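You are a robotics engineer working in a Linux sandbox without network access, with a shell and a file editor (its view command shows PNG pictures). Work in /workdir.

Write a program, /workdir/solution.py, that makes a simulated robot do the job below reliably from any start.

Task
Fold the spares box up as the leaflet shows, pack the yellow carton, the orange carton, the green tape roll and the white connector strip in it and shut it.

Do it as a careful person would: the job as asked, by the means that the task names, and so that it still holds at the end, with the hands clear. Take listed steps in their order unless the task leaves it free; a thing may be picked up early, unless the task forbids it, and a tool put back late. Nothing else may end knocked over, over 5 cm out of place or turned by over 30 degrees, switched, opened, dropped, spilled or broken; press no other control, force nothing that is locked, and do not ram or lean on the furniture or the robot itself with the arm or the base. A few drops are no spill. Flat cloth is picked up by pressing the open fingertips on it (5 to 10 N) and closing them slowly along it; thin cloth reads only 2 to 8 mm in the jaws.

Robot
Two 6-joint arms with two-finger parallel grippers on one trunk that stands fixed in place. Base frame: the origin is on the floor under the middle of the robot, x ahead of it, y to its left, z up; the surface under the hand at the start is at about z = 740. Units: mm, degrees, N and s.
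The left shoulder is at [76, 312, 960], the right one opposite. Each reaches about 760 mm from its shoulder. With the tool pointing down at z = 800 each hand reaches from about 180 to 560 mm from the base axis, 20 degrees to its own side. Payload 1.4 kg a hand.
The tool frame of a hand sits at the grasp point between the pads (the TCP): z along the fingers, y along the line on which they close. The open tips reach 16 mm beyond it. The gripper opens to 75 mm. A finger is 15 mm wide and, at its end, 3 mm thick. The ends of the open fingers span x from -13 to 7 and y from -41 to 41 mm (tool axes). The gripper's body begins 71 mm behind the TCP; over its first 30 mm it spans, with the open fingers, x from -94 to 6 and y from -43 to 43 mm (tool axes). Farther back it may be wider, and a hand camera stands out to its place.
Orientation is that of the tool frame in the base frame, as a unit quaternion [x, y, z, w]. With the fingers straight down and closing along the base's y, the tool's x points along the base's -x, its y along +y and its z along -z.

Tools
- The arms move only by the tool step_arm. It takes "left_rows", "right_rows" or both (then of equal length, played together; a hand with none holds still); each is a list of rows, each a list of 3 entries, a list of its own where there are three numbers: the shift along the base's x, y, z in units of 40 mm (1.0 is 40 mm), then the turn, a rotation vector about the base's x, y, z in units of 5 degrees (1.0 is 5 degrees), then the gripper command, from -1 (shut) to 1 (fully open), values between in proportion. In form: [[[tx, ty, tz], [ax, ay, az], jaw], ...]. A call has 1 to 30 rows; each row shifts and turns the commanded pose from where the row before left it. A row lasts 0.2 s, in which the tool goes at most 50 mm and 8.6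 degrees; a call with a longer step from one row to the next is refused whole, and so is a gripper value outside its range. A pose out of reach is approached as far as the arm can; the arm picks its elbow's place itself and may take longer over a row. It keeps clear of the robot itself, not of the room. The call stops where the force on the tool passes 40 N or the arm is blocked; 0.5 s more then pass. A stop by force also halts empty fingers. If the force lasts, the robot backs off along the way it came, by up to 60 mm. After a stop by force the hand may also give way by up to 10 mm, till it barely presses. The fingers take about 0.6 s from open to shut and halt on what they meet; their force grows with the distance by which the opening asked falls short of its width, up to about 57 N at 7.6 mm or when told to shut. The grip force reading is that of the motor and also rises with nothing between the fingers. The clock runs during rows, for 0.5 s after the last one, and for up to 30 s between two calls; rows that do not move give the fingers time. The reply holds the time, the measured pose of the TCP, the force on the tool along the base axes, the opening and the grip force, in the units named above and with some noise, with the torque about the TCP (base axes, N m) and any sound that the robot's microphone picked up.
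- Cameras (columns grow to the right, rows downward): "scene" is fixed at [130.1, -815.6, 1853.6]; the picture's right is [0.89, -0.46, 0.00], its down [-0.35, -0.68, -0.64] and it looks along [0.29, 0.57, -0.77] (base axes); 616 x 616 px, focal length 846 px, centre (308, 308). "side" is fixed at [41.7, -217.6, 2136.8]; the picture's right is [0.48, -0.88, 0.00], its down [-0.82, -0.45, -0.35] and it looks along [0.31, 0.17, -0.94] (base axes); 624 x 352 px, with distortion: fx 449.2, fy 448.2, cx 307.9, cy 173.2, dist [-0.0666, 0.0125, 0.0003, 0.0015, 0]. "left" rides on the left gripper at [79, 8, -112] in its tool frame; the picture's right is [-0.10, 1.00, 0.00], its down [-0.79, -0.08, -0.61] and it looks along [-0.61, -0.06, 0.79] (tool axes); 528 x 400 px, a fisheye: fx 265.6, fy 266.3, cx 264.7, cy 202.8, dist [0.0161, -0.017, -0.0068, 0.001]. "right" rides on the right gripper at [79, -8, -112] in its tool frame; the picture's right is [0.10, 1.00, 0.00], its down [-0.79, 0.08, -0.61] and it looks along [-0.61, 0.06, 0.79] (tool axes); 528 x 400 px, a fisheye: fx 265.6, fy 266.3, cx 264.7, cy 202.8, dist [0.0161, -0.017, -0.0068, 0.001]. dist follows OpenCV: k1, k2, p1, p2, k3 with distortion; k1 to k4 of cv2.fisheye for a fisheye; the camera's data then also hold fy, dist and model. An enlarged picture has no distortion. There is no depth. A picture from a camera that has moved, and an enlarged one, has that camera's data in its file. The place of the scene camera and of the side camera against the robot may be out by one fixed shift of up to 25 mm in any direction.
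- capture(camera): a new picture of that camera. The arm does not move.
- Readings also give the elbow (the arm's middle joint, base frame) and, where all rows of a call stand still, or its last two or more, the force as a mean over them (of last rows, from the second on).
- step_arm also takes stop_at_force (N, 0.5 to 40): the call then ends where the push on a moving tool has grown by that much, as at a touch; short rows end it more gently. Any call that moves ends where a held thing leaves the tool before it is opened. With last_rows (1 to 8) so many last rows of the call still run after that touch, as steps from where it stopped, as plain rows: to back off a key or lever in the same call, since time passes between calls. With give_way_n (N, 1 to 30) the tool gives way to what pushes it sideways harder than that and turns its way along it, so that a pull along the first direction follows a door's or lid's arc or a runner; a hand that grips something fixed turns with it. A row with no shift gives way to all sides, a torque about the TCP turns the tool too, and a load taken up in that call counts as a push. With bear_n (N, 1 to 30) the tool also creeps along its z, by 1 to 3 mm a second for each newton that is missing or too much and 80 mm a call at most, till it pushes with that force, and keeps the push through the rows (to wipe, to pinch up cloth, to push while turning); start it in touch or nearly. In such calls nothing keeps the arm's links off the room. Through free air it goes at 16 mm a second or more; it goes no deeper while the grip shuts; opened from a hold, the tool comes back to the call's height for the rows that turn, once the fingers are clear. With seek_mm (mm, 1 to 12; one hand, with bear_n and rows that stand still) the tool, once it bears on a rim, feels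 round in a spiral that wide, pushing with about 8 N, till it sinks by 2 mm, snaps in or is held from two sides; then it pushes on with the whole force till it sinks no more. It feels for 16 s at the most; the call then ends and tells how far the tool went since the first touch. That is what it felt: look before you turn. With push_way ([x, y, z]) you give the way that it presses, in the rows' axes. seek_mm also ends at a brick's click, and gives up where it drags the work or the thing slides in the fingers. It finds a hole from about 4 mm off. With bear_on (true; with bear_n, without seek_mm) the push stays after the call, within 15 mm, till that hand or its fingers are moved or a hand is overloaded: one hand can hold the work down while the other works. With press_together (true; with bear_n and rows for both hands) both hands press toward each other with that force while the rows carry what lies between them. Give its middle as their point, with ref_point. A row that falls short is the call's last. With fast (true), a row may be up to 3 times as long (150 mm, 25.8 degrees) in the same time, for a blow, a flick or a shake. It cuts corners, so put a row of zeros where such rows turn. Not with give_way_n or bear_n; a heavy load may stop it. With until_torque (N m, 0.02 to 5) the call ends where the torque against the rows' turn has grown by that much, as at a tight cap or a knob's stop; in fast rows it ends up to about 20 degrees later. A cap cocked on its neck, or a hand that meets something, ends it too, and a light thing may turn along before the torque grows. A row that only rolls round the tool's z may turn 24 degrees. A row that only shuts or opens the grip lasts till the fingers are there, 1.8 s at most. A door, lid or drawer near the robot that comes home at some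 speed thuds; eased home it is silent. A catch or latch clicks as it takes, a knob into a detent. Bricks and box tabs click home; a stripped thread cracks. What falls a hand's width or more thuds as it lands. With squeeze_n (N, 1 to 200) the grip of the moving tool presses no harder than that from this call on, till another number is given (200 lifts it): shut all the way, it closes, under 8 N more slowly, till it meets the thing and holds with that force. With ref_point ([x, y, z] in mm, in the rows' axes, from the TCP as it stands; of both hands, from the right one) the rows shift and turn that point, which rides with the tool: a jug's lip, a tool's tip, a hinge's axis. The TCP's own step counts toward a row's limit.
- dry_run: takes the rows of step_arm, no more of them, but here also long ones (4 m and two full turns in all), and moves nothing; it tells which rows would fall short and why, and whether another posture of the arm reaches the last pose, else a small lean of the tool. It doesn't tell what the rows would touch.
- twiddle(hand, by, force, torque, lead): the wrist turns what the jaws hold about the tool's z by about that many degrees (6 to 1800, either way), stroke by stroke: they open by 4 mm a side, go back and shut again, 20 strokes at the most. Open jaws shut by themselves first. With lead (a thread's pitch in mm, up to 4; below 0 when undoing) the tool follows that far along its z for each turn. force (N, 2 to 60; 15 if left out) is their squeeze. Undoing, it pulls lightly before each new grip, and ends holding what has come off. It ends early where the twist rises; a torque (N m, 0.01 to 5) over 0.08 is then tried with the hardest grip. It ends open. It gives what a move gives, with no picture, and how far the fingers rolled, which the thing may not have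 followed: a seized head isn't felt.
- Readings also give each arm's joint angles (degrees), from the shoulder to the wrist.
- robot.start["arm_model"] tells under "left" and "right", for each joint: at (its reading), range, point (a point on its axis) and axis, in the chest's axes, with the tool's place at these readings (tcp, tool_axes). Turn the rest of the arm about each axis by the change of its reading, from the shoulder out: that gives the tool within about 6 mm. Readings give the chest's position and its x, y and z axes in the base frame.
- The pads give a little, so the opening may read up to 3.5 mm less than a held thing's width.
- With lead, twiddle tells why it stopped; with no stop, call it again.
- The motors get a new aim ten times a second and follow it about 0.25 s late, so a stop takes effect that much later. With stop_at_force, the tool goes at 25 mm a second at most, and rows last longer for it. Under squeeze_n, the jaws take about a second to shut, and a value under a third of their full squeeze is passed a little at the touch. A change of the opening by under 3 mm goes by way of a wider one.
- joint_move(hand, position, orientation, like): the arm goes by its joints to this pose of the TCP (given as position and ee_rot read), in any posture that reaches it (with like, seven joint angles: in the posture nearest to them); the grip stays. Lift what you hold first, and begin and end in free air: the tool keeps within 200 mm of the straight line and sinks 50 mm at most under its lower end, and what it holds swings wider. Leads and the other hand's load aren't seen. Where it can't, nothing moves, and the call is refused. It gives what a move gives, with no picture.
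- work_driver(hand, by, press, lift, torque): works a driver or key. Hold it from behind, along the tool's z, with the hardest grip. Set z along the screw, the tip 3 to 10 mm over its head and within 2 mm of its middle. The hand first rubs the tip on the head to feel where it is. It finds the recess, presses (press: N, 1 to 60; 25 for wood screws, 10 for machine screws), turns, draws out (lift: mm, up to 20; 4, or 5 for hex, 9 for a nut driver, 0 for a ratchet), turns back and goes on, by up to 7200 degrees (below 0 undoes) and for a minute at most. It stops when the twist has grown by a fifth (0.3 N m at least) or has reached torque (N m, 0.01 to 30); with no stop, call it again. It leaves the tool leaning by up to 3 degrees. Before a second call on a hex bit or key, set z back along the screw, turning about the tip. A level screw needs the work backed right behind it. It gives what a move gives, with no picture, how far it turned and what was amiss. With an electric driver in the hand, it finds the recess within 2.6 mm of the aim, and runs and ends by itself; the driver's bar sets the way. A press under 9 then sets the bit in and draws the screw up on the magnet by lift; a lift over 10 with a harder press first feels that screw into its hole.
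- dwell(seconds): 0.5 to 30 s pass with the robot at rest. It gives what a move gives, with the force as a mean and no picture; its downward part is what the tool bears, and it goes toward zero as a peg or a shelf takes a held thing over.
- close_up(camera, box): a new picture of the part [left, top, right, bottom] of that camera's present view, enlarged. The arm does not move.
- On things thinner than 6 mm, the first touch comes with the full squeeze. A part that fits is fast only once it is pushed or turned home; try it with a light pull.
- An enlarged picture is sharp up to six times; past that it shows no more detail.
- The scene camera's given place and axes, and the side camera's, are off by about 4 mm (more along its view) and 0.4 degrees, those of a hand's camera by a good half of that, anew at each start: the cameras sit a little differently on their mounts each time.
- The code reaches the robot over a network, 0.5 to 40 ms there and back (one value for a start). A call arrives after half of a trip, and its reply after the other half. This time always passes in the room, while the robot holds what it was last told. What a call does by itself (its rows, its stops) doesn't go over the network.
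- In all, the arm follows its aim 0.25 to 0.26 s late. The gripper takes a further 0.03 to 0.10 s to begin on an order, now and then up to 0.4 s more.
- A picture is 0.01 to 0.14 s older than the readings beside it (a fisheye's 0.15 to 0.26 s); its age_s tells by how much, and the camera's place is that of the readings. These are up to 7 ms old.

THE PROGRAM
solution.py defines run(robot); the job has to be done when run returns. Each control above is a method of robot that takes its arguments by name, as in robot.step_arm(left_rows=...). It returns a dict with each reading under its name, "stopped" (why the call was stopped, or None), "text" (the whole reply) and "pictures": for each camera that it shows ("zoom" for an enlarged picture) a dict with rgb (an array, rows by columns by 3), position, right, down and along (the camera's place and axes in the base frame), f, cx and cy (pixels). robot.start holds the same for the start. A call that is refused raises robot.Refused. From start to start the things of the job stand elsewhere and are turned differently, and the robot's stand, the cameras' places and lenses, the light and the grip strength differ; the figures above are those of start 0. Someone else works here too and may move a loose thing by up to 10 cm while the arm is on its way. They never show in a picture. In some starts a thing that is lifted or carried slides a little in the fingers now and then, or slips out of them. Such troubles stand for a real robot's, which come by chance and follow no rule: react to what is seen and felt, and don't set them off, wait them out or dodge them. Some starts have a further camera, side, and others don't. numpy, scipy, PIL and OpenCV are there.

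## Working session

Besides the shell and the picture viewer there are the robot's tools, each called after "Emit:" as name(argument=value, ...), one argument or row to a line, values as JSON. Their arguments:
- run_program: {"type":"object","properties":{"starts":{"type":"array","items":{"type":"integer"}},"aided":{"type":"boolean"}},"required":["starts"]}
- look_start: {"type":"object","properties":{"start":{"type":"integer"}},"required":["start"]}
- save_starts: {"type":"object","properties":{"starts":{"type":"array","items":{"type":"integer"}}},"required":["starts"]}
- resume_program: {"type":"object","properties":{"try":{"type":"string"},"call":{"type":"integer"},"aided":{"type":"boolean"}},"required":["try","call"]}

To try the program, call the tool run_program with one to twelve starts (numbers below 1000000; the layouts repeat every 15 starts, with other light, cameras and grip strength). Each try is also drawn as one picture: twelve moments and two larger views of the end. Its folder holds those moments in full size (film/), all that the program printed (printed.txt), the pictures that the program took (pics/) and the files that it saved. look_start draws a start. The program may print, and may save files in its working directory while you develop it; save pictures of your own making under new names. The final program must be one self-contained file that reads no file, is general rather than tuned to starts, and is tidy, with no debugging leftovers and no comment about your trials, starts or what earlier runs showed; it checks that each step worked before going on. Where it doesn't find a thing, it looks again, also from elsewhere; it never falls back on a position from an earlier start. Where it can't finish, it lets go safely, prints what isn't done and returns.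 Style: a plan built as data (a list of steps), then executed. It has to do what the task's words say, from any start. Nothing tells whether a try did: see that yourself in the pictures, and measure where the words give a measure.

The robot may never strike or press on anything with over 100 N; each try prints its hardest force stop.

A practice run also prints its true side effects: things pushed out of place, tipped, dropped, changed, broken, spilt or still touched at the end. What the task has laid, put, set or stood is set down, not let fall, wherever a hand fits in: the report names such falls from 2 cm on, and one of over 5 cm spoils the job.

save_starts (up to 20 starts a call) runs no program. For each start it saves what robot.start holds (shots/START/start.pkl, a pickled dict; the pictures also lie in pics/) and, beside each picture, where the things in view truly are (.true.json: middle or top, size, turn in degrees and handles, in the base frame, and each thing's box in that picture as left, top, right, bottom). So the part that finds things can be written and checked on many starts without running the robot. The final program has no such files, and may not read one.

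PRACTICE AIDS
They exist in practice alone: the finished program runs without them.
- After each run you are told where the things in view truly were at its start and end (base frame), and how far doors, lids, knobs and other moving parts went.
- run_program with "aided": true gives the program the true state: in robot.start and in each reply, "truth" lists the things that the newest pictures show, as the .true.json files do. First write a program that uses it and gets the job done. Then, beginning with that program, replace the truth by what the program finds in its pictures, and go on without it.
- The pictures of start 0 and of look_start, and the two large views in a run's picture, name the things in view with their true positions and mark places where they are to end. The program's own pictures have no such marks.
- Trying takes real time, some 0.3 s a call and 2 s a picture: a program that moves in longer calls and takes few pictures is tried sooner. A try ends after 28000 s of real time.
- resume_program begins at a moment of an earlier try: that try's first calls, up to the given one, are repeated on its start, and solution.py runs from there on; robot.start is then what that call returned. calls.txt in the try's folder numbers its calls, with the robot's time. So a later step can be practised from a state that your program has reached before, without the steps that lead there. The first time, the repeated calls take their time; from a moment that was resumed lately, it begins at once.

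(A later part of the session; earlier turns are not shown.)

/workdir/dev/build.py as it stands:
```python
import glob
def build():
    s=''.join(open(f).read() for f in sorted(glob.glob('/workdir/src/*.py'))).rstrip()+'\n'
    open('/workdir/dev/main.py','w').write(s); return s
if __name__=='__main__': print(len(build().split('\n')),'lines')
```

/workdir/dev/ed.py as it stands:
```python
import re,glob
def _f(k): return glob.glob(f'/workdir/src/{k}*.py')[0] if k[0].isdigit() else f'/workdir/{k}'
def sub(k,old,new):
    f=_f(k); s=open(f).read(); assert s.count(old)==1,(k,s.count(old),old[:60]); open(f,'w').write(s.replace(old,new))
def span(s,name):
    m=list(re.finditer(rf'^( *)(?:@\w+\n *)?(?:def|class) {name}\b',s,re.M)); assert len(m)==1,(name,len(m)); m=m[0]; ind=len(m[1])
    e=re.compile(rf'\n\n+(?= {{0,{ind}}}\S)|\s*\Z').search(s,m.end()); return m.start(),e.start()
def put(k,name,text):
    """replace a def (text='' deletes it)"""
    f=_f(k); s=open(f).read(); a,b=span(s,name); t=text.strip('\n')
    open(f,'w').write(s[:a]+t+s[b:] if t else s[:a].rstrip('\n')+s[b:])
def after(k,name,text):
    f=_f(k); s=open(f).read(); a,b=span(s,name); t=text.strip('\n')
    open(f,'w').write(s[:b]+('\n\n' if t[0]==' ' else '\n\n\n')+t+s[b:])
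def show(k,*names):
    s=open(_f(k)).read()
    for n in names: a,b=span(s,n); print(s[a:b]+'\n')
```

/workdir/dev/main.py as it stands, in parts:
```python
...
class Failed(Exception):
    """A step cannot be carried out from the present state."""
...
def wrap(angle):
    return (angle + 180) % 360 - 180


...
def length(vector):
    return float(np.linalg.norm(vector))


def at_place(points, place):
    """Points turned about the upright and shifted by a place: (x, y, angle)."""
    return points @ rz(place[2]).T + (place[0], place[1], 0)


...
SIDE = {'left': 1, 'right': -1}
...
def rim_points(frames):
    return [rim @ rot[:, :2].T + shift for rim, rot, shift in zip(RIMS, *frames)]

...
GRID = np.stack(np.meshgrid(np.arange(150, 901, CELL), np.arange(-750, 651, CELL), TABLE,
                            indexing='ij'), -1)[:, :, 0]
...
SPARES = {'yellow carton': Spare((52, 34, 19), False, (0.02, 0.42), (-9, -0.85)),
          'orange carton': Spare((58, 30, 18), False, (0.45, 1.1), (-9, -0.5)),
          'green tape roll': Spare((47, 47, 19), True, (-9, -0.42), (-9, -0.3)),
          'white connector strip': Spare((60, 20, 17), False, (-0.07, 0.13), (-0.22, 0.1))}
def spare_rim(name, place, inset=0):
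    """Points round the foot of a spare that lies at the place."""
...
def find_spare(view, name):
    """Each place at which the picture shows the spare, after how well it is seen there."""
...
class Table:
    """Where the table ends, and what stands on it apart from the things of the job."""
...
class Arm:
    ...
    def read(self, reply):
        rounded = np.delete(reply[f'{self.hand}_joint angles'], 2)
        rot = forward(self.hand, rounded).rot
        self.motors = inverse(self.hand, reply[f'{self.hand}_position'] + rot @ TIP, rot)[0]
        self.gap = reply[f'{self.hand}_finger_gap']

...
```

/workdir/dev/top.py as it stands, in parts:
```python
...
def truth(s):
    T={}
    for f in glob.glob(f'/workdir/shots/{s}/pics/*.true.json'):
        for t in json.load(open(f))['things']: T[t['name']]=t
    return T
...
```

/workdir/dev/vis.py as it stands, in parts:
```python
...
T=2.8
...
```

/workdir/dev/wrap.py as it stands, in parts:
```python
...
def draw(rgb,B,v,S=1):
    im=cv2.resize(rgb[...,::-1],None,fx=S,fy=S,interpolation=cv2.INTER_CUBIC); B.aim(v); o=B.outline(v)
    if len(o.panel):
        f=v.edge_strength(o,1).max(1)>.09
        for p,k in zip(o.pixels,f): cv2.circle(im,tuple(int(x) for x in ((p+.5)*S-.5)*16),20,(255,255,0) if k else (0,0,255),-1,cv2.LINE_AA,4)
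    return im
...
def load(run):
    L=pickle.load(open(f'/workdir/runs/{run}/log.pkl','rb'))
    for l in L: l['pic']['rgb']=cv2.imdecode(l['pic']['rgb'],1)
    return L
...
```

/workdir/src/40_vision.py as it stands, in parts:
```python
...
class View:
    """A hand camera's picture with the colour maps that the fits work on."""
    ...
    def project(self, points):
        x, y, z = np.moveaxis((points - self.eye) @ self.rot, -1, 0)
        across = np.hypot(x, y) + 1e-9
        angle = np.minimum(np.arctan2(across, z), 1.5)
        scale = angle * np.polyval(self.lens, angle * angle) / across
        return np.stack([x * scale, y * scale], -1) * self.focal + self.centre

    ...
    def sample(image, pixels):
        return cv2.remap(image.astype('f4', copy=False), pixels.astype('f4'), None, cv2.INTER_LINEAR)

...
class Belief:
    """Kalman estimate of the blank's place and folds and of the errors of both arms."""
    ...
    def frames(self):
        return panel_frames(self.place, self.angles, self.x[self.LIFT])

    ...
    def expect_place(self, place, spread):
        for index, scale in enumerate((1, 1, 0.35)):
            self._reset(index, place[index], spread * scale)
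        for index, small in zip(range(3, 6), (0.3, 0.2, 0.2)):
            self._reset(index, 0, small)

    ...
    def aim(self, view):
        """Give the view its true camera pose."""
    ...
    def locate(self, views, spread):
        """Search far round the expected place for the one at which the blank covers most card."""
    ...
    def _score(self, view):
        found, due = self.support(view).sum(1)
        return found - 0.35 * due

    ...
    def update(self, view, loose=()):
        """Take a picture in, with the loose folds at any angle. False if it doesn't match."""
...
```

Emit:
run_program(
  starts=[0,1,2,3,4,5,6,7],
  aided=true,
)

```text
start 0: the program ran to its end; ended at 65 s after 26 calls; force stops 0; side effects: none; picture: runs/084_start0/film.png
truly, at the start (base frame, mm): spares box middle [489.0, -187.0, 741.0], turned 19.0 degrees; yellow carton middle [335.0, 202.0, 749.0], turned -115.0 degrees; spares box inside top [488.0, -185.0, 743.0], turned 19.0 degrees; orange carton middle [475.0, 176.0, 749.0], turned -90.0 degrees; green tape roll middle [645.0, 43.0, 749.0], turned 128.0 degrees; white connector strip middle [571.0, 167.0, 748.0], turned -160.0 degrees; ring burr middle [355.0, 540.0, 752.0], turned -90.0 degrees; spares box left back ear middle [350.0, -124.0, 741.0], turned to 0.0 degrees (shut 90.0, open 0.0); brass thumb nut middle [355.0, 465.0, 747.0], turned -90.0 degrees; spares box left lid wing middle [325.0, -22.0, 741.0], turned to 0.0 degrees (shut 90.0, open 0.0); coffee grinder middle [495.0, 465.0, 808.0], turned -90.0 degrees; spares box left side middle [384.0, -223.0, 741.0], turned to 0.0 degrees (shut 90.0, open 0.0); rusty burr middle [355.0, 375.0, 755.0], turned -90.0 degrees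; spares box back wall middle [454.0, -87.0, 741.0], turned to -0.0 degrees (shut 90.0, open 0.0); spares box lid middle [421.0, 8.0, 741.0], turned to 0.0 degrees (shut 90.0, open 0.0); hopper lid middle [470.0, 625.0, 754.0], turned -90.0 degrees
truly, at the end (base frame, mm): spares box middle [489.0, -187.0, 741.0], turned 19.0 degrees; yellow carton middle [335.0, 202.0, 749.0], turned -115.0 degrees; spares box inside top [488.0, -185.0, 743.0], turned 19.0 degrees; orange carton middle [475.0, 176.0, 749.0], turned -90.0 degrees; green tape roll middle [645.0, 43.0, 749.0], turned 128.0 degrees; white connector strip middle [571.0, 167.0, 748.0], turned -160.0 degrees; rusty burr middle [355.0, 375.0, 755.0], turned -90.0 degrees; new burr middle [400.0, 305.0, 755.0], turned -90.0 degrees; spares box left front ear middle [420.0, -325.0, 741.0], turned to -0.0 degrees (shut 90.0, open 0.0); brass thumb nut middle [355.0, 465.0, 747.0], turned -90.0 degrees; spares box left side middle [384.0, -223.0, 741.0], turned to 0.0 degrees (shut 90.0, open 0.0); coffee grinder middle [495.0, 465.0, 808.0], turned -90.0 degrees; ring burr middle [355.0, 540.0, 752.0], turned -90.0 degrees; spares box left back ear middle [350.0, -124.0, 741.0], turned to 0.0 degrees (shut 90.0, open 0.0); spares box front wall middle [524.0, -287.0, 741.0], turned to -0.0 degrees (shut 90.0, open 0.0); spares box wall top middle [533.0, -313.0, 741.0], turned to -0.0 degrees (shut 90.0, open 0.0)
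truly, parts that move: spares box left back ear turns from 90 (shut) to 0 (open) degrees: 0 at the start, 0 to 0 on the way, 0 at the end; spares box left lid wing turns from 90 (shut) to 0 (open) degrees: 0 at the start, 0 to 0 on the way, 0 at the end; spares box left side turns from 90 (shut) to 0 (open) degrees: 0 at the start, 0 to 0 on the way, 0 at the end; spares box back wall turns from 90 (shut) to 0 (open) degrees: -0 at the start, -0 to -0 on the way, -0 at the end; spares box lid turns from 90 (shut) to 0 (open) degrees: 0 at the start, 0 to 0 on the way, 0 at the end; spares box left front ear turns from 90 (shut) to 0 (open) degrees: -0 at the start, -0 to -0 on the way, -0 at the end; spares box front wall turns from 90 (shut) to 0 (open) degrees: -0 at the start, -0 to -0 on the way, -0 at the end; spares box wall top turns from 90 (shut) to 0 (open) degrees: -0 at the start, -0 to -0 on the way, -0 at the end
CK 26

start 1: the program ran to its end; ended at 64 s after 26 calls; force stops 0; side effects: none; picture: runs/084_start1/film.png
truly, at the start (base frame, mm): spares box middle [448.0, -332.0, 741.0], turned 18.0 degrees; yellow carton middle [675.0, 52.0, 749.0], turned -114.0 degrees; spares box inside top [448.0, -330.0, 743.0], turned 18.0 degrees; orange carton middle [428.0, 148.0, 749.0], turned -177.0 degrees; green tape roll middle [299.0, 195.0, 749.0], turned 113.0 degrees; white connector strip middle [532.0, -15.0, 748.0], turned 72.0 degrees; spares box back wall middle [416.0, -231.0, 741.0], turned to -0.0 degrees (shut 90.0, open 0.0); spares box left back ear middle [311.0, -265.0, 741.0], turned to 0.0 degrees (shut 90.0, open 0.0); spares box lid middle [385.0, -135.0, 741.0], turned to 0.0 degrees (shut 90.0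, open 0.0); spares box left lid wing middle [289.0, -163.0, 741.0], turned to 0.0 degrees (shut 90.0, open 0.0); brass thumb nut middle [305.0, 415.0, 747.0], turned -90.0 degrees; ring burr middle [305.0, 490.0, 752.0], turned -90.0 degrees; coffee grinder middle [445.0, 415.0, 808.0], turned -90.0 degrees; rusty burr middle [305.0, 325.0, 755.0], turned -90.0 degrees; spares box right back ear middle [521.0, -198.0, 741.0], turned to 0.0 degrees (shut 90.0, open 0.0); spares box left side middle [343.0, -366.0, 741.0], turned to 0.0 degrees (shut 90.0, open 0.0)
truly, at the end (base frame, mm): spares box middle [448.0, -332.0, 741.0], turned 18.0 degrees; yellow carton middle [675.0, 52.0, 749.0], turned -114.0 degrees; spares box inside top [448.0, -330.0, 743.0], turned 18.0 degrees; orange carton middle [428.0, 148.0, 749.0], turned -177.0 degrees; green tape roll middle [299.0, 195.0, 749.0], turned 113.0 degrees; white connector strip middle [532.0, -15.0, 748.0], turned 72.0 degrees; rusty burr middle [305.0, 325.0, 755.0], turned -90.0 degrees; spares box left side middle [343.0, -366.0, 741.0], turned to 0.0 degrees (shut 90.0, open 0.0); brass thumb nut middle [305.0, 415.0, 747.0], turned -90.0 degrees; new burr middle [350.0, 255.0, 755.0], turned -90.0 degrees; spares box left back ear middle [311.0, -265.0, 741.0], turned to 0.0 degrees (shut 90.0, open 0.0); coffee grinder middle [445.0, 415.0, 808.0], turned -90.0 degrees; ring burr middle [305.0, 490.0, 752.0], turned -90.0 degrees; spares box left front ear middle [376.0, -468.0, 741.0], turned to -0.0 degrees (shut 90.0, open 0.0); spares box back wall middle [416.0, -231.0, 741.0], turned to -0.0 degrees (shut 90.0, open 0.0); spares box left lid wing middle [289.0, -163.0, 741.0], turned to 0.0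 degrees (shut 90.0, open 0.0)
truly, parts that move: spares box back wall turns from 90 (shut) to 0 (open) degrees: -0 at the start, -0 to -0 on the way, -0 at the end; spares box left back ear turns from 90 (shut) to 0 (open) degrees: 0 at the start, 0 to 0 on the way, 0 at the end; spares box lid turns from 90 (shut) to 0 (open) degrees: 0 at the start, 0 to 0 on the way, 0 at the end; spares box left lid wing turns from 90 (shut) to 0 (open) degrees: 0 at the start, 0 to 0 on the way, 0 at the end; spares box right back ear turns from 90 (shut) to 0 (open) degrees: 0 at the start, 0 to 0 on the way, 0 at the end; spares box left side turns from 90 (shut) to 0 (open) degrees: 0 at the start, 0 to 0 on the way, 0 at the end; spares box left front ear turns from 90 (shut) to 0 (open) degrees: -0 at the start, -0 to -0 on the way, -0 at the end; spares box front wall turns from 90 (shut) to 0 (open) degrees: -0 at the start, -0 to -0 on the way, -0 at the end
CK 26

start 2: the program ran to its end; ended at 66 s after 26 calls; force stops 0; side effects: none; picture: runs/084_start2/film.png
truly, at the start (base frame, mm): spares box middle [483.0, -224.0, 741.0], turned -3.0 degrees; yellow carton middle [523.0, 201.0, 749.0], turned 176.0 degrees; spares box inside top [483.0, -223.0, 743.0], turned -3.0 degrees; orange carton middle [554.0, 128.0, 749.0], turned 44.0 degrees; green tape roll middle [410.0, 133.0, 749.0], turned 123.0 degrees; white connector strip middle [742.0, 197.0, 748.0], turned 1.0 degrees; spares box left back ear middle [377.0, -114.0, 741.0], turned to 0.0 degrees (shut 90.0, open 0.0); brass thumb nut middle [355.0, 465.0, 747.0], turned -90.0 degrees; ring burr middle [355.0, 540.0, 752.0], turned -90.0 degrees; spares box left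 side middle [372.0, -219.0, 741.0], turned to 0.0 degrees (shut 90.0, open 0.0); rusty burr middle [355.0, 375.0, 755.0], turned -90.0 degrees; spares box left lid wing middle [392.0, -10.0, 741.0], turned to 0.0 degrees (shut 90.0, open 0.0); spares box back wall middle [488.0, -119.0, 741.0], turned to -0.0 degrees (shut 90.0, open 0.0); coffee grinder middle [495.0, 465.0, 808.0], turned -90.0 degrees; new burr middle [400.0, 305.0, 755.0], turned -90.0 degrees; spares box lid middle [492.0, -18.0, 741.0], turned to 0.0 degrees (shut 90.0, open 0.0)
truly, at the end (base frame, mm): spares box middle [483.0, -224.0, 741.0], turned -3.0 degrees; yellow carton middle [523.0, 201.0, 749.0], turned 176.0 degrees; spares box inside top [483.0, -223.0, 743.0], turned -3.0 degrees; orange carton middle [554.0, 128.0, 749.0], turned 44.0 degrees; green tape roll middle [410.0, 133.0, 749.0], turned 123.0 degrees; white connector strip middle [742.0, 197.0, 748.0], turned 1.0 degrees; rusty burr middle [355.0, 375.0, 755.0], turned -90.0 degrees; spares box left front ear middle [368.0, -326.0, 741.0], turned to -0.0 degrees (shut 90.0, open 0.0); new burr middle [400.0, 305.0, 755.0], turned -90.0 degrees; brass thumb nut middle [355.0, 465.0, 747.0], turned -90.0 degrees; spares box left side middle [372.0, -219.0, 741.0], turned to 0.0 degrees (shut 90.0, open 0.0); spares box wall top middle [477.0, -357.0, 741.0], turned to -0.0 degrees (shut 90.0, open 0.0); spares box front wall middle [478.0, -330.0, 741.0], turned to -0.0 degrees (shut 90.0, open 0.0); spares box inner wall middle [476.0, -384.0, 741.0], turned to 0.0 degrees (shut 90.0, open 0.0); coffee grinder middle [495.0, 465.0, 808.0], turned -90.0 degrees; ring burr middle [355.0, 540.0, 752.0], turned -90.0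 degrees
truly, parts that move: spares box left back ear turns from 90 (shut) to 0 (open) degrees: 0 at the start, 0 to 0 on the way, 0 at the end; spares box left side turns from 90 (shut) to 0 (open) degrees: 0 at the start, 0 to 0 on the way, 0 at the end; spares box left lid wing turns from 90 (shut) to 0 (open) degrees: 0 at the start, 0 to 0 on the way, 0 at the end; spares box back wall turns from 90 (shut) to 0 (open) degrees: -0 at the start, -0 to -0 on the way, -0 at the end; spares box lid turns from 90 (shut) to 0 (open) degrees: 0 at the start, 0 to 0 on the way, 0 at the end; spares box left front ear turns from 90 (shut) to 0 (open) degrees: -0 at the start, -0 to -0 on the way, -0 at the end; spares box wall top turns from 90 (shut) to 0 (open) degrees: -0 at the start, -0 to -0 on the way, -0 at the end; spares box front wall turns from 90 (shut) to 0 (open) degrees: -0 at the start, -0 to -0 on the way, -0 at the end
CK 26

start 3: the program ran to its end; ended at 65 s after 26 calls; force stops 0; side effects: none; picture: runs/084_start3/film.png
truly, at the start (base frame, mm): spares box middle [499.0, -97.0, 741.0], turned 148.0 degrees; yellow carton middle [412.0, 240.0, 749.0], turned 50.0 degrees; spares box inside top [499.0, -98.0, 743.0], turned 148.0 degrees; orange carton middle [530.0, 209.0, 749.0], turned 5.0 degrees; green tape roll middle [404.0, 168.0, 749.0], turned -93.0 degrees; white connector strip middle [597.0, 140.0, 748.0], turned 124.0 degrees; spares box right back ear middle [350.0, -128.0, 741.0], turned to 0.0 degrees (shut 90.0, open 0.0); spares box right side middle [405.0, -39.0, 741.0], turned to 0.0 degrees (shut 90.0, open 0.0); spares box right lid wing middle [304.0, -222.0, 741.0], turned to 0.0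 degrees (shut 90.0, open 0.0); spares box right front ear middle [462.0, 53.0, 741.0], turned to -0.0 degrees (shut 90.0, open 0.0); spares box back wall middle [444.0, -187.0, 741.0], turned to -0.0 degrees (shut 90.0, open 0.0); spares box lid middle [391.0, -272.0, 741.0], turned to 0.0 degrees (shut 90.0, open 0.0); new burr middle [400.0, 405.0, 755.0], turned -90.0 degrees; spares box front wall middle [555.0, -6.0, 741.0], turned to -0.0 degrees (shut 90.0, open 0.0); spares box wall top middle [569.0, 17.0, 741.0], turned to -0.0 degrees (shut 90.0, open 0.0); spares box inner wall middle [583.0, 40.0, 741.0], turned to 0.0 degrees (shut 90.0, open 0.0)
truly, at the end (base frame, mm): spares box middle [499.0, -97.0, 741.0], turned 148.0 degrees; yellow carton middle [412.0, 240.0, 749.0], turned 50.0 degrees; spares box inside top [499.0, -98.0, 743.0], turned 148.0 degrees; orange carton middle [530.0, 209.0, 749.0], turned 5.0 degrees; green tape roll middle [404.0, 168.0, 749.0], turned -93.0 degrees; white connector strip middle [597.0, 140.0, 748.0], turned 124.0 degrees; spares box lid flap middle [341.0, -354.0, 741.0], turned to 0.0 degrees (shut 90.0, open 0.0); new burr middle [400.0, 405.0, 755.0], turned -90.0 degrees; spares box lid middle [391.0, -272.0, 741.0], turned to 0.0 degrees (shut 90.0, open 0.0); spares box right lid wing middle [304.0, -222.0, 741.0], turned to 0.0 degrees (shut 90.0, open 0.0); rusty burr middle [355.0, 475.0, 755.0], turned -90.0 degrees; spares box left lid wing middle [475.0, -327.0, 741.0], turned to 0.0 degrees (shut 90.0, open 0.0); spares box back wall middle [444.0, -187.0, 741.0], turned to -0.0 degrees (shut 90.0, open 0.0); spares box right back ear middle [350.0, -128.0, 741.0], turned to 0.0 degrees (shut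 90.0, open 0.0); brass thumb nut middle [355.0, 565.0, 747.0], turned -90.0 degrees; scrap tray middle [540.0, 400.0, 751.0], turned -90.0 degrees
truly, parts that move: spares box right back ear turns from 90 (shut) to 0 (open) degrees: 0 at the start, 0 to 0 on the way, 0 at the end; spares box right side turns from 90 (shut) to 0 (open) degrees: 0 at the start, 0 to 0 on the way, 0 at the end; spares box right lid wing turns from 90 (shut) to 0 (open) degrees: 0 at the start, 0 to 0 on the way, 0 at the end; spares box right front ear turns from 90 (shut) to 0 (open) degrees: -0 at the start, -0 to -0 on the way, -0 at the end; spares box back wall turns from 90 (shut) to 0 (open) degrees: -0 at the start, -0 to -0 on the way, -0 at the end; spares box lid turns from 90 (shut) to 0 (open) degrees: 0 at the start, 0 to 0 on the way, 0 at the end; spares box front wall turns from 90 (shut) to 0 (open) degrees: -0 at the start, -0 to -0 on the way, -0 at the end; spares box wall top turns from 90 (shut) to 0 (open) degrees: -0 at the start, -0 to -0 on the way, -0 at the end
CK 26

start 4: the program ran to its end; ended at 65 s after 26 calls; force stops 0; side effects: none; picture: runs/084_start4/film.png
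truly, at the start (base frame, mm): spares box middle [515.0, -170.0, 741.0], turned 167.0 degrees; yellow carton middle [491.0, 222.0, 749.0], turned 39.0 degrees; spares box inside top [515.0, -172.0, 743.0], turned 167.0 degrees; orange carton middle [463.0, 66.0, 749.0], turned -63.0 degrees; green tape roll middle [603.0, 177.0, 749.0], turned 12.0 degrees; white connector strip middle [623.0, 52.0, 748.0], turned 62.0 degrees; spares box right side middle [408.0, -145.0, 741.0], turned to 0.0 degrees (shut 90.0, open 0.0); rusty burr middle [405.0, 425.0, 755.0], turned -90.0 degrees; spares box right back ear middle [384.0, -247.0, 741.0], turned to 0.0 degrees (shut 90.0, open 0.0); brass thumb nut middle [405.0, 515.0, 747.0], turned -90.0 degrees; ring burr middle [405.0, 590.0, 752.0], turned -90.0 degrees; spares box right front ear middle [433.0, -40.0, 741.0], turned to -0.0 degrees (shut 90.0, open 0.0); new burr middle [450.0, 355.0, 755.0], turned -90.0 degrees; spares box right lid wing middle [369.0, -351.0, 741.0], turned to 0.0 degrees (shut 90.0, open 0.0); spares box back wall middle [491.0, -273.0, 741.0], turned to -0.0 degrees (shut 90.0, open 0.0); coffee grinder middle [545.0, 515.0, 808.0], turned -90.0 degrees
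truly, at the end (base frame, mm): spares box middle [515.0, -170.0, 741.0], turned 167.0 degrees; yellow carton middle [491.0, 222.0, 749.0], turned 39.0 degrees; spares box inside top [515.0, -172.0, 743.0], turned 167.0 degrees; orange carton middle [463.0, 66.0, 749.0], turned -63.0 degrees; green tape roll middle [603.0, 177.0, 749.0], turned 12.0 degrees; white connector strip middle [623.0, 52.0, 748.0], turned 62.0 degrees; spares box right lid wing middle [369.0, -351.0, 741.0], turned to 0.0 degrees (shut 90.0, open 0.0); rusty burr middle [405.0, 425.0, 755.0], turned -90.0 degrees; spares box right back ear middle [384.0, -247.0, 741.0], turned to 0.0 degrees (shut 90.0, open 0.0); new burr middle [450.0, 355.0, 755.0], turned -90.0 degrees; spares box lid middle [468.0, -371.0, 741.0], turned to 0.0 degrees (shut 90.0, open 0.0); spares box lid flap middle [445.0, -464.0, 741.0], turned to 0.0 degrees (shut 90.0, open 0.0); spares box back wall middle [491.0, -273.0, 741.0], turned to -0.0 degrees (shut 90.0, open 0.0); brass thumb nut middle [405.0, 515.0, 747.0], turned -90.0 degrees; spares box right side middle [408.0, -145.0, 741.0], turned to 0.0 degrees (shut 90.0, open 0.0); ring burr middle [405.0, 590.0, 752.0], turned -90.0 degrees
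truly, parts that move: spares box right side turns from 90 (shut) to 0 (open) degrees: 0 at the start, 0 to 0 on the way, 0 at the end; spares box right back ear turns from 90 (shut) to 0 (open) degrees: 0 at the start, 0 to 0 on the way, 0 at the end; spares box right front ear turns from 90 (shut) to 0 (open) degrees: -0 at the start, -0 to -0 on the way, -0 at the end; spares box right lid wing turns from 90 (shut) to 0 (open) degrees: 0 at the start, 0 to 0 on the way, 0 at the end; spares box back wall turns from 90 (shut) to 0 (open) degrees: -0 at the start, -0 to -0 on the way, -0 at the end; spares box lid turns from 90 (shut) to 0 (open) degrees: 0 at the start, 0 to 0 on the way, 0 at the end; spares box lid flap turns from 90 (shut) to 0 (open) degrees: 0 at the start, 0 to 0 on the way, 0 at the end; spares box left lid wing turns from 90 (shut) to 0 (open) degrees: 0 at the start, 0 to 0 on the way, 0 at the end
CK 26

start 5: the program ran to its end; ended at 65 s after 26 calls; force stops 0; side effects: none; picture: runs/084_start5/film.png
truly, at the start (base frame, mm): spares box middle [470.0, -282.0, 741.0], turned -6.0 degrees; yellow carton middle [394.0, 245.0, 749.0], turned -91.0 degrees; spares box inside top [471.0, -280.0, 743.0], turned -6.0 degrees; orange carton middle [607.0, 140.0, 749.0], turned 73.0 degrees; green tape roll middle [311.0, 117.0, 749.0], turned -114.0 degrees; white connector strip middle [508.0, 228.0, 748.0], turned 36.0 degrees; spares box left back ear middle [372.0, -165.0, 741.0], turned to 0.0 degrees (shut 90.0, open 0.0); spares box left side middle [360.0, -270.0, 741.0], turned to 0.0 degrees (shut 90.0, open 0.0); spares box left lid wing middle [393.0, -63.0, 741.0], turned to 0.0 degrees (shut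 90.0, open 0.0); spares box back wall middle [482.0, -177.0, 741.0], turned to -0.0 degrees (shut 90.0, open 0.0); rusty burr middle [355.0, 425.0, 755.0], turned -90.0 degrees; brass thumb nut middle [355.0, 515.0, 747.0], turned -90.0 degrees; spares box lid middle [493.0, -77.0, 741.0], turned to 0.0 degrees (shut 90.0, open 0.0); spares box left front ear middle [349.0, -377.0, 741.0], turned to -0.0 degrees (shut 90.0, open 0.0); ring burr middle [355.0, 590.0, 752.0], turned -90.0 degrees; new burr middle [400.0, 355.0, 755.0], turned -90.0 degrees
truly, at the end (base frame, mm): spares box middle [470.0, -282.0, 741.0], turned -6.0 degrees; yellow carton middle [394.0, 245.0, 749.0], turned -91.0 degrees; spares box inside top [471.0, -280.0, 743.0], turned -6.0 degrees; orange carton middle [607.0, 140.0, 749.0], turned 73.0 degrees; green tape roll middle [311.0, 117.0, 749.0], turned -114.0 degrees; white connector strip middle [508.0, 228.0, 748.0], turned 36.0 degrees; spares box left front ear middle [349.0, -377.0, 741.0], turned to -0.0 degrees (shut 90.0, open 0.0); rusty burr middle [355.0, 425.0, 755.0], turned -90.0 degrees; new burr middle [400.0, 355.0, 755.0], turned -90.0 degrees; spares box left side middle [360.0, -270.0, 741.0], turned to 0.0 degrees (shut 90.0, open 0.0); spares box front wall middle [459.0, -387.0, 741.0], turned to -0.0 degrees (shut 90.0, open 0.0); spares box wall top middle [456.0, -414.0, 741.0], turned to -0.0 degrees (shut 90.0, open 0.0); brass thumb nut middle [355.0, 515.0, 747.0], turned -90.0 degrees; spares box inner wall middle [453.0, -441.0, 741.0], turned to 0.0 degrees (shut 90.0, open 0.0); spares box left back ear middle [372.0, -165.0, 741.0], turned to 0.0 degrees (shut 90.0, open 0.0); coffee grinder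 middle [495.0, 515.0, 808.0], turned -90.0 degrees
truly, parts that move: spares box left back ear turns from 90 (shut) to 0 (open) degrees: 0 at the start, 0 to 0 on the way, 0 at the end; spares box left side turns from 90 (shut) to 0 (open) degrees: 0 at the start, 0 to 0 on the way, 0 at the end; spares box left lid wing turns from 90 (shut) to 0 (open) degrees: 0 at the start, 0 to 0 on the way, 0 at the end; spares box back wall turns from 90 (shut) to 0 (open) degrees: -0 at the start, -0 to -0 on the way, -0 at the end; spares box lid turns from 90 (shut) to 0 (open) degrees: 0 at the start, 0 to 0 on the way, 0 at the end; spares box left front ear turns from 90 (shut) to 0 (open) degrees: -0 at the start, -0 to -0 on the way, -0 at the end; spares box front wall turns from 90 (shut) to 0 (open) degrees: -0 at the start, -0 to -0 on the way, -0 at the end; spares box wall top turns from 90 (shut) to 0 (open) degrees: -0 at the start, -0 to -0 on the way, -0 at the end
CK 26

start 6: the program ran to its end; ended at 65 s after 26 calls; force stops 0; side effects: none; picture: runs/084_start6/film.png
truly, at the start (base frame, mm): spares box middle [521.0, -153.0, 741.0], turned 33.0 degrees; yellow carton middle [566.0, 127.0, 749.0], turned -19.0 degrees; spares box inside top [520.0, -151.0, 743.0], turned 33.0 degrees; orange carton middle [399.0, 267.0, 749.0], turned -93.0 degrees; green tape roll middle [502.0, 213.0, 749.0], turned 167.0 degrees; white connector strip middle [630.0, 299.0, 748.0], turned -80.0 degrees; spares box left lid wing middle [322.0, -33.0, 741.0], turned to 0.0 degrees (shut 90.0, open 0.0); spares box left back ear middle [370.0, -125.0, 741.0], turned to 0.0 degrees (shut 90.0, open 0.0); spares box lid middle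 [408.0, 20.0, 741.0], turned to -0.0 degrees (shut 90.0, open 0.0); spares box lid flap middle [355.0, 100.0, 741.0], turned to 0.0 degrees (shut 90.0, open 0.0); spares box back wall middle [463.0, -64.0, 741.0], turned to -0.0 degrees (shut 90.0, open 0.0); new burr middle [450.0, 455.0, 755.0], turned -90.0 degrees; spares box right lid wing middle [490.0, 78.0, 741.0], turned to 0.0 degrees (shut 90.0, open 0.0); spares box left side middle [428.0, -213.0, 741.0], turned to 0.0 degrees (shut 90.0, open 0.0); rusty burr middle [405.0, 525.0, 755.0], turned -90.0 degrees; scrap tray middle [590.0, 450.0, 751.0], turned -90.0 degrees
truly, at the end (base frame, mm): spares box middle [521.0, -153.0, 741.0], turned 33.0 degrees; yellow carton middle [566.0, 127.0, 749.0], turned -19.0 degrees; spares box inside top [520.0, -151.0, 743.0], turned 33.0 degrees; orange carton middle [399.0, 267.0, 749.0], turned -93.0 degrees; green tape roll middle [502.0, 213.0, 749.0], turned 167.0 degrees; white connector strip middle [630.0, 299.0, 748.0], turned -80.0 degrees; spares box left side middle [428.0, -213.0, 741.0], turned to 0.0 degrees (shut 90.0, open 0.0); new burr middle [450.0, 455.0, 755.0], turned -90.0 degrees; spares box left front ear middle [487.0, -303.0, 741.0], turned to -0.0 degrees (shut 90.0, open 0.0); rusty burr middle [405.0, 525.0, 755.0], turned -90.0 degrees; spares box left back ear middle [370.0, -125.0, 741.0], turned to 0.0 degrees (shut 90.0, open 0.0); spares box lid flap middle [355.0, 100.0, 741.0], turned to 0.0 degrees (shut 90.0, open 0.0); brass thumb nut middle [405.0, 615.0, 747.0], turned -90.0 degrees; spares box front wall middle [578.0, -241.0, 741.0], turned to -0.0 degrees (shut 90.0, open 0.0); spares box wall top middle [593.0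, -264.0, 741.0], turned to -0.0 degrees (shut 90.0, open 0.0); spares box left lid wing middle [322.0, -33.0, 741.0], turned to 0.0 degrees (shut 90.0, open 0.0)
truly, parts that move: spares box left lid wing turns from 90 (shut) to 0 (open) degrees: 0 at the start, 0 to 0 on the way, 0 at the end; spares box left back ear turns from 90 (shut) to 0 (open) degrees: 0 at the start, 0 to 0 on the way, 0 at the end; spares box lid turns from 90 (shut) to 0 (open) degrees: -0 at the start, -0 to -0 on the way, -0 at the end; spares box lid flap turns from 90 (shut) to 0 (open) degrees: 0 at the start, 0 to 0 on the way, 0 at the end; spares box back wall turns from 90 (shut) to 0 (open) degrees: -0 at the start, -0 to -0 on the way, -0 at the end; spares box right lid wing turns from 90 (shut) to 0 (open) degrees: 0 at the start, 0 to 0 on the way, 0 at the end; spares box left side turns from 90 (shut) to 0 (open) degrees: 0 at the start, 0 to 0 on the way, 0 at the end; spares box right back ear turns from 90 (shut) to 0 (open) degrees: 0 at the start, 0 to 0 on the way, 0 at the end
CK 26

start 7: the program ran to its end; ended at 65 s after 26 calls; force stops 0; side effects: none; picture: runs/084_start7/film.png
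truly, at the start (base frame, mm): spares box middle [487.0, -249.0, 741.0], turned -20.0 degrees; yellow carton middle [536.0, 178.0, 749.0], turned 167.0 degrees; spares box inside top [488.0, -248.0, 743.0], turned -20.0 degrees; orange carton middle [496.0, 292.0, 749.0], turned -88.0 degrees; green tape roll middle [340.0, 126.0, 749.0], turned 28.0 degrees; white connector strip middle [610.0, 120.0, 748.0], turned 164.0 degrees; spares box left back ear middle [420.0, -112.0, 741.0], turned to 0.0 degrees (shut 90.0, open 0.0); spares box left side middle [384.0, -211.0, 741.0], turned to 0.0 degrees (shut 90.0, open 0.0); spares box left lid wing middle [466.0, -18.0, 741.0], turned to 0.0 degrees (shut 90.0, open 0.0); new burr middle [450.0, 355.0, 755.0], turned -90.0 degrees; spares box left front ear middle [346.0, -312.0, 741.0], turned to -0.0 degrees (shut 90.0, open 0.0); spares box back wall middle [524.0, -150.0, 741.0], turned to -0.0 degrees (shut 90.0, open 0.0); spares box lid middle [559.0, -56.0, 741.0], turned to 0.0 degrees (shut 90.0, open 0.0); spares box lid flap middle [593.0, 34.0, 741.0], turned to 0.0 degrees (shut 90.0, open 0.0); rusty burr middle [405.0, 425.0, 755.0], turned -90.0 degrees; spares box front wall middle [451.0, -349.0, 741.0], turned to -0.0 degrees (shut 90.0, open 0.0)
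truly, at the end (base frame, mm): spares box middle [487.0, -249.0, 741.0], turned -20.0 degrees; yellow carton middle [536.0, 178.0, 749.0], turned 167.0 degrees; spares box inside top [488.0, -248.0, 743.0], turned -20.0 degrees; orange carton middle [496.0, 292.0, 749.0], turned -88.0 degrees; green tape roll middle [340.0, 126.0, 749.0], turned 28.0 degrees; white connector strip middle [610.0, 120.0, 748.0], turned 164.0 degrees; spares box left front ear middle [346.0, -312.0, 741.0], turned to -0.0 degrees (shut 90.0, open 0.0); rusty burr middle [405.0, 425.0, 755.0], turned -90.0 degrees; new burr middle [450.0, 355.0, 755.0], turned -90.0 degrees; spares box wall top middle [441.0, -374.0, 741.0], turned to -0.0 degrees (shut 90.0, open 0.0); spares box inner wall middle [432.0, -399.0, 741.0], turned to 0.0 degrees (shut 90.0, open 0.0); spares box left side middle [384.0, -211.0, 741.0], turned to 0.0 degrees (shut 90.0, open 0.0); spares box front wall middle [451.0, -349.0, 741.0], turned to -0.0 degrees (shut 90.0, open 0.0); brass thumb nut middle [405.0, 515.0, 747.0], turned -90.0 degrees; spares box left back ear middle [420.0, -112.0, 741.0], turned to 0.0 degrees (shut 90.0, open 0.0); spares box right front ear middle [554.0, -389.0, 741.0], turned to -0.0 degrees (shut 90.0, open 0.0)
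truly, parts that move: spares box left back ear turns from 90 (shut) to 0 (open) degrees: 0 at the start, 0 to 0 on the way, 0 at the end; spares box left side turns from 90 (shut) to 0 (open) degrees: 0 at the start, 0 to 0 on the way, 0 at the end; spares box left lid wing turns from 90 (shut) to 0 (open) degrees: 0 at the start, 0 to 0 on the way, 0 at the end; spares box left front ear turns from 90 (shut) to 0 (open) degrees: -0 at the start, -0 to -0 on the way, -0 at the end; spares box back wall turns from 90 (shut) to 0 (open) degrees: -0 at the start, -0 to -0 on the way, -0 at the end; spares box lid turns from 90 (shut) to 0 (open) degrees: 0 at the start, 0 to 0 on the way, 0 at the end; spares box lid flap turns from 90 (shut) to 0 (open) degrees: 0 at the start, 0 to 0 on the way, 0 at the end; spares box front wall turns from 90 (shut) to 0 (open) degrees: -0 at the start, -0 to -0 on the way, -0 at the end
CK 26
```

```bash
cd /workdir/dev && python3 - <<'EOF'
from ed import *
s=open('/workdir/src/40_vision.py').read().replace('_score(','score('); open('/workdir/src/40_vision.py','w').write(s.rstrip()+'''


def find_blank(views):
    """The belief that fits the pictures best, with the flat blank lying either way round."""
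    fits = []
    for angle in (0, 180):
        belief = Belief()
        belief.expect_place((450, -150, angle), 1)
        for view in views:
            belief.aim(view)
        belief.locate(views, 130)
        scores = [belief.score(view) for view in sorted(views, key=lambda view: -view.card.sum())
                  if belief.update(view)]
        fits.append((sum(scores), len(scores), belief))
    _, count, belief = max(fits, key=lambda fit: fit[0])
    if count < 3:
        raise Failed('the blank is not to be seen')
    for view in views:
        belief.aim(view)
    return belief
''')
EOF
cat > st.py <<'EOF'
# st.py run-glob : redo the survey from logged pictures
import sys,glob; sys.path.insert(0,'/workdir/dev')
import build; build.build()
from wrap import *
from top import truth
os.chdir('/tmp'); ims=[]
for run in sorted(sum([glob.glob(f'/workdir/runs/{a}') for a in sys.argv[1:]],[])):
    s=int(run.split('start')[-1]); T=truth(s%15); L=load(os.path.basename(run))[:10]; t=time.time()
    V=[View(l['pic'],l['hand'],l['motors'],l['way']) for l in L]
    B=find_blank(V); b=T['spares box']; e=B.place-[*b['centre'][:2],b['yaw']]; e[2]=wrap(e[2]); t1=time.time(); out=[]; P={}
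    for n in SPARES:
        f=sorted([x for v in V for x in find_spare(v,n)],key=lambda x:-x[0]); good=[x for x in f if length(x[1][:2]-T[n]['centre'][:2])<30]
        out.append('%s %d/%d %s'%(n[0],len(good),len(f),'q%.0f(%d,%d,%d)'%(f[0][0],*(f[0][1][:2]-T[n]['centre'][:2]),(f[0][1][2]-T[n]['yaw']+90)%180-90) if f else '')+''.join(' BAD%.0f@%d,%d'%(x[0],*x[1][:2]) for x in f if not any(x is g for g in good)))
        if f: P[n]=f[0][1]
    t2=time.time(); tb=Table(V,rim_points(B.frames())+[spare_rim(*x) for x in P.items()])
    print(s,e,'|'.join(out),'t %.0f %.0f %.0f'%(t1-t,t2-t1,time.time()-t2))
    px=[v.project(GRID) for v in V]; w=[v.sample(v.clear,p)[...,None]**4*((v.eye[2]-740)/np.linalg.norm(GRID-v.eye,axis=2))[...,None]**12 for v,p in zip(V,px)]
    rgb=sum(v.sample(l['pic']['rgb'],p)*k for v,l,p,k in zip(V,L,px,w))/(sum(w)+1e-12); H=(tb.room==0).sum(0)*10
    m=cv2.applyColorMap((H.clip(0,200)*1.27).astype('u1'),cv2.COLORMAP_JET); m[H==0]=90; m[tb.depth<0]=0
    ims.append(np.hstack([rgb[::-1,::-1,::-1].astype('u1'),m[::-1,::-1]]))
while len(ims)%2: ims.append(ims[0]*0)
cv2.imwrite('/workdir/dev/a.png',cv2.resize(np.vstack([np.hstack(ims[i:i+2]) for i in range(0,len(ims),2)]),None,fx=1.3,fy=1.3))
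EOF
python3 st.py '084*'
```

```text
Traceback (most recent call last):
  File "/workdir/dev/st.py", line 10, in <module>
    B=find_blank(V); b=T['spares box']; e=B.place-[*b['centre'][:2],b['yaw']]; e[2]=wrap(e[2]); t1=time.time(); out=[]; P={}
  File "/workdir/dev/main.py", line 629, in find_blank
    raise Failed('the blank is not to be seen')
main.Failed: the blank is not to be seen
```

View /workdir/dev/a.png

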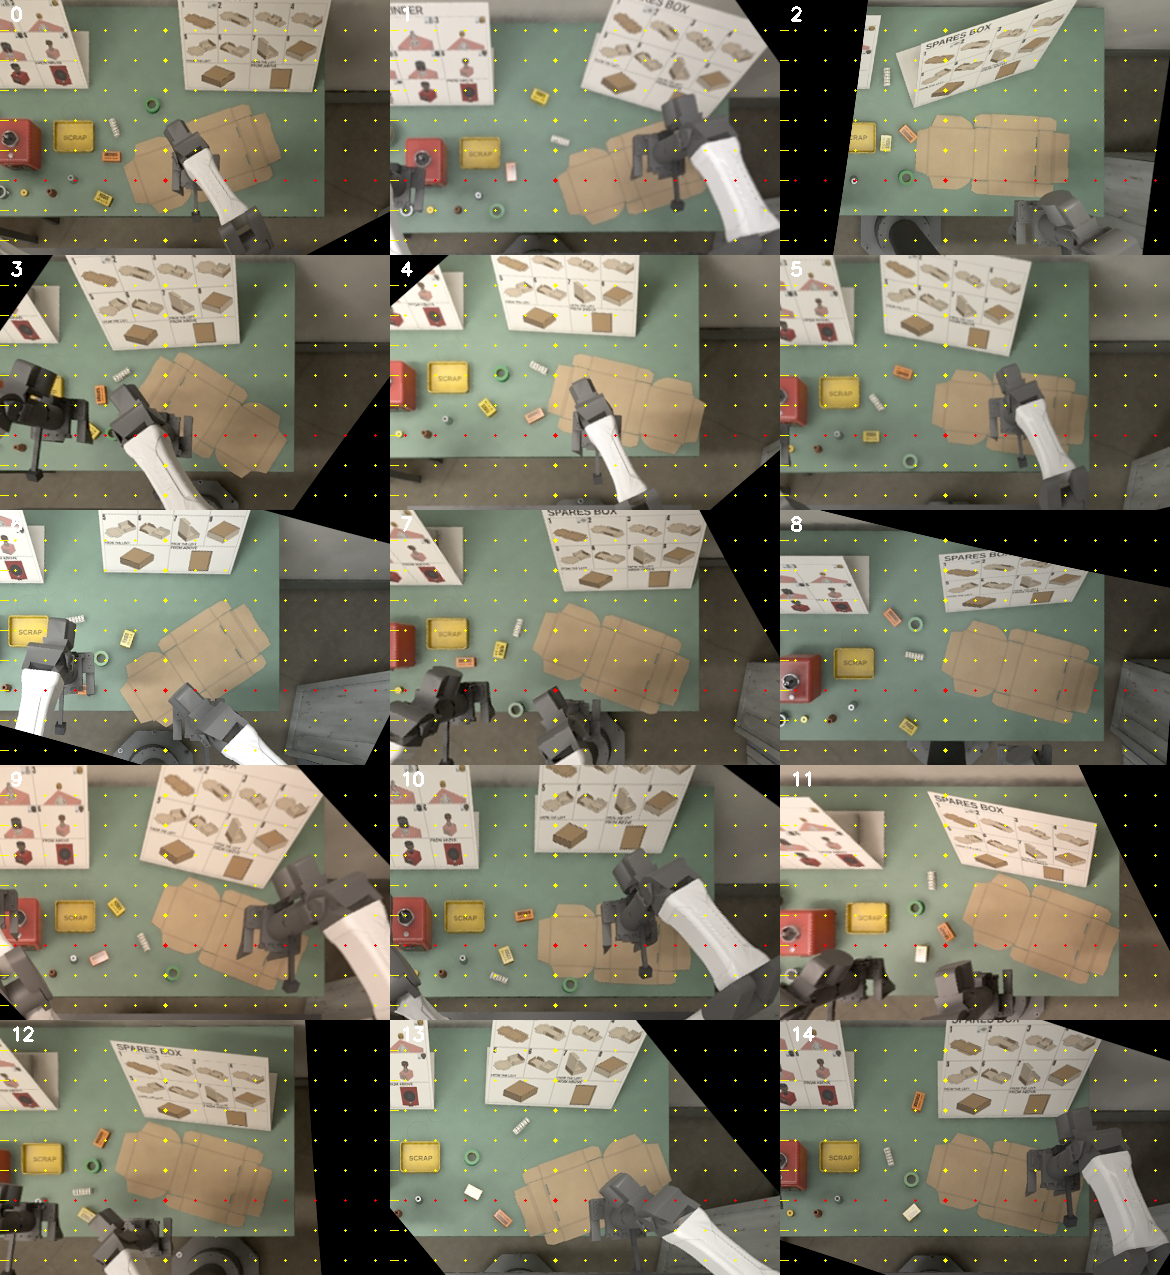

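```bash
cd /workdir/dev && cat > t.py <<'EOF'
import sys,glob; sys.path.insert(0,'/workdir/dev')
import build; build.build()
from wrap import *
L=load('084_start0'); V=[View(l['pic'],l['hand'],l['motors'],l['way']) for l in L]
B=Belief(); B.expect_place((450,-150,0),1); [B.aim(v) for v in V]; B.locate(V,130); print(B.place)
ims=[]
for v,l in zip(V,L):
    im=draw(l['pic']['rgb'],B,v); im[v.card]//=np.array([1,2,1],'u1'); im[v.mat]//=np.array([2,1,2],'u1'); ims.append(cv2.resize(im,None,fx=.6,fy=.6))
cv2.imwrite('a.png',np.vstack([np.hstack(ims[:5]),np.hstack(ims[5:])]))
EOF
python3 t.py
```

```text
[400.7 -84.9  50.9]
```

View /workdir/dev/a.png

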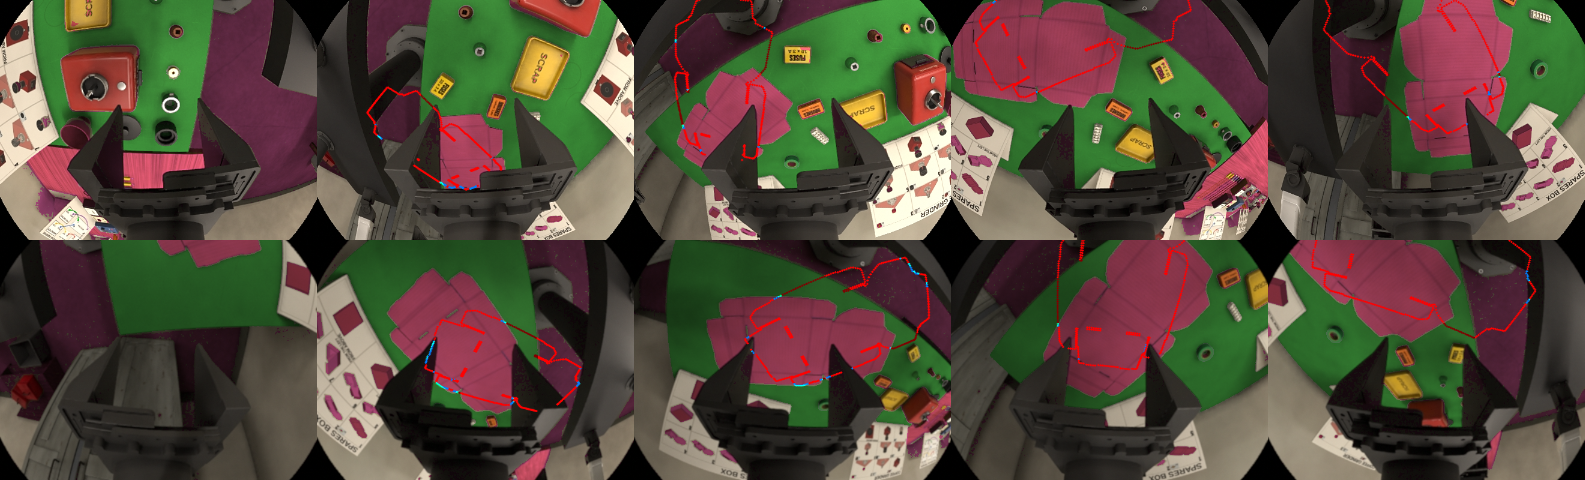

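```bash
cd /workdir/dev && cat > t.py <<'EOF'
import sys,glob; sys.path.insert(0,'/workdir/dev')
import build; build.build()
from wrap import *
from top import truth
from collections import defaultdict
np.set_printoptions(precision=2)
D=defaultdict(list)
def views():
    for s in range(30):
        st=pickle.load(open(f'/workdir/shots/{s}/start.pkl','rb'))
        for h in SIDE: yield s,View(st['pictures'][h],h,np.delete(st[h+'_joint angles'],2),np.zeros(6))
    for s in range(8):
        for l in load(f'084_start{s}')[1::2]: yield s,View(l['pic'],l['hand'],l['motors'],l['way'])
for s,v in views():
    T=truth(s); g=(v.warm<-.06)&(v.warm>-.4)&(v.light>3.4)
    if g.sum()<3000: print('nomat',s,v.hand); continue
    F=np.dstack([v.warm,v.blue,v.light]); m=np.median(F[g],0); D['matabs'].append(m); D['mat'].extend((F[g]-m)[::200])
    def add(k,P,keep=None):
        p=v.project(np.array(P,float))[None]; ok=v.sample(v.clear,p)[0]>.9; f=v.sample(F,p)[0][ok]-m; f=f[np.hypot(f[:,0],f[:,1])>.1]
        if len(f)>5: D[k].append(np.median(f,0)); D[k+'*'].extend(f)
    b=T['spares box']; add('card',at_place(np.array([[u,w,742] for u in range(-60,61,20) for w in range(-140,270,20)]),[*b['centre'][:2],b['yaw']]))
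    add('floor',[[205,y,740] for y in [*range(-700,-200,10),*range(200,700,10)]])
    D['grip*'].extend(F[330:390:9,230:300:9].reshape(-1,3)-m)
    for n in SPARES: add(n[:5],at_place(np.array([[u,w,757] for u in range(-28,29,3) for w in range(-18,19,3)]),[*T[n]['centre'][:2],T[n]['yaw']]))
for k,x in D.items(): print('%-7s'%k,len(x),*np.percentile(x,[1,10,50,90,99] if '*' not in k else [5,20,50,80,95],axis=0).T)
EOF
python3 t.py
```

```text
matabs  100 [-0.25 -0.23 -0.18 -0.14 -0.13] [-0.25 -0.23 -0.2  -0.16 -0.11] [4.46 4.6  4.74 4.94 5.05]
mat     24350 [-0.17 -0.02 -0.    0.03  0.14] [-0.09 -0.02 -0.    0.02  0.09] [-0.98 -0.3   0.    0.15  0.27]
card    97 [0.35 0.37 0.38 0.4  0.4 ] [-0.16 -0.15 -0.14 -0.13 -0.12] [-0.16 -0.09  0.07  0.19  0.32]
card*   10516 [0.35 0.37 0.39 0.4  0.4 ] [-0.16 -0.15 -0.14 -0.13 -0.11] [-0.3  -0.12  0.04  0.17  0.27]
floor   91 [0.18 0.24 0.28 0.29 0.3 ] [-0.07 -0.03 -0.01  0.02  0.08] [-1.32 -0.9  -0.48 -0.31 -0.16]
floor*  3211 [0.19 0.22 0.28 0.29 0.31] [-0.08 -0.03 -0.01  0.03  0.11] [-1.39 -0.89 -0.48 -0.35 -0.25]
grip*   5600 [0.18 0.2  0.22 0.24 0.27] [0.05 0.11 0.14 0.15 0.18] [-1.81 -1.3  -0.94 -0.69 -0.53]
yello   83 [0.15 0.22 0.35 0.37 0.37] [-1.45 -1.17 -0.95 -0.37  0.  ] [-1.31 -0.46  0.12  0.28  0.41]
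yello*  13866 [0.09 0.23 0.34 0.37 0.39] [-1.63 -1.27 -0.91 -0.38 -0.04] [-1.15 -0.29  0.1   0.34  0.46]
orang   80 [0.16 0.33 0.7  0.77 0.8 ] [-0.94 -0.67 -0.51 -0.11  0.07] [-1.29 -0.51 -0.16  0.01  0.13]
orang*  13354 [0.16 0.33 0.68 0.78 0.84] [-0.96 -0.72 -0.48 -0.14 -0.03] [-1.15 -0.55 -0.16  0.03  0.15]
green   84 [-0.58 -0.45 -0.19  0.14  0.28] [-0.41 -0.38 -0.33 -0.08  0.03] [-1.45 -0.52 -0.15  0.08  0.15]
green*  12704 [-0.78 -0.47 -0.16  0.17  0.31] [-0.64 -0.42 -0.31 -0.12 -0.01] [-1.33 -0.83 -0.19  0.07  0.18]
white   53 [0.08 0.19 0.22 0.31 0.36] [-0.12 -0.1   0.04  0.07  0.09] [-1.39 -1.31  0.11  0.41  0.48]
white*  5257 [0.12 0.19 0.23 0.3  0.35] [-0.12 -0.08  0.03  0.07  0.09] [-1.39 -1.31 -0.17  0.32  0.51]
```

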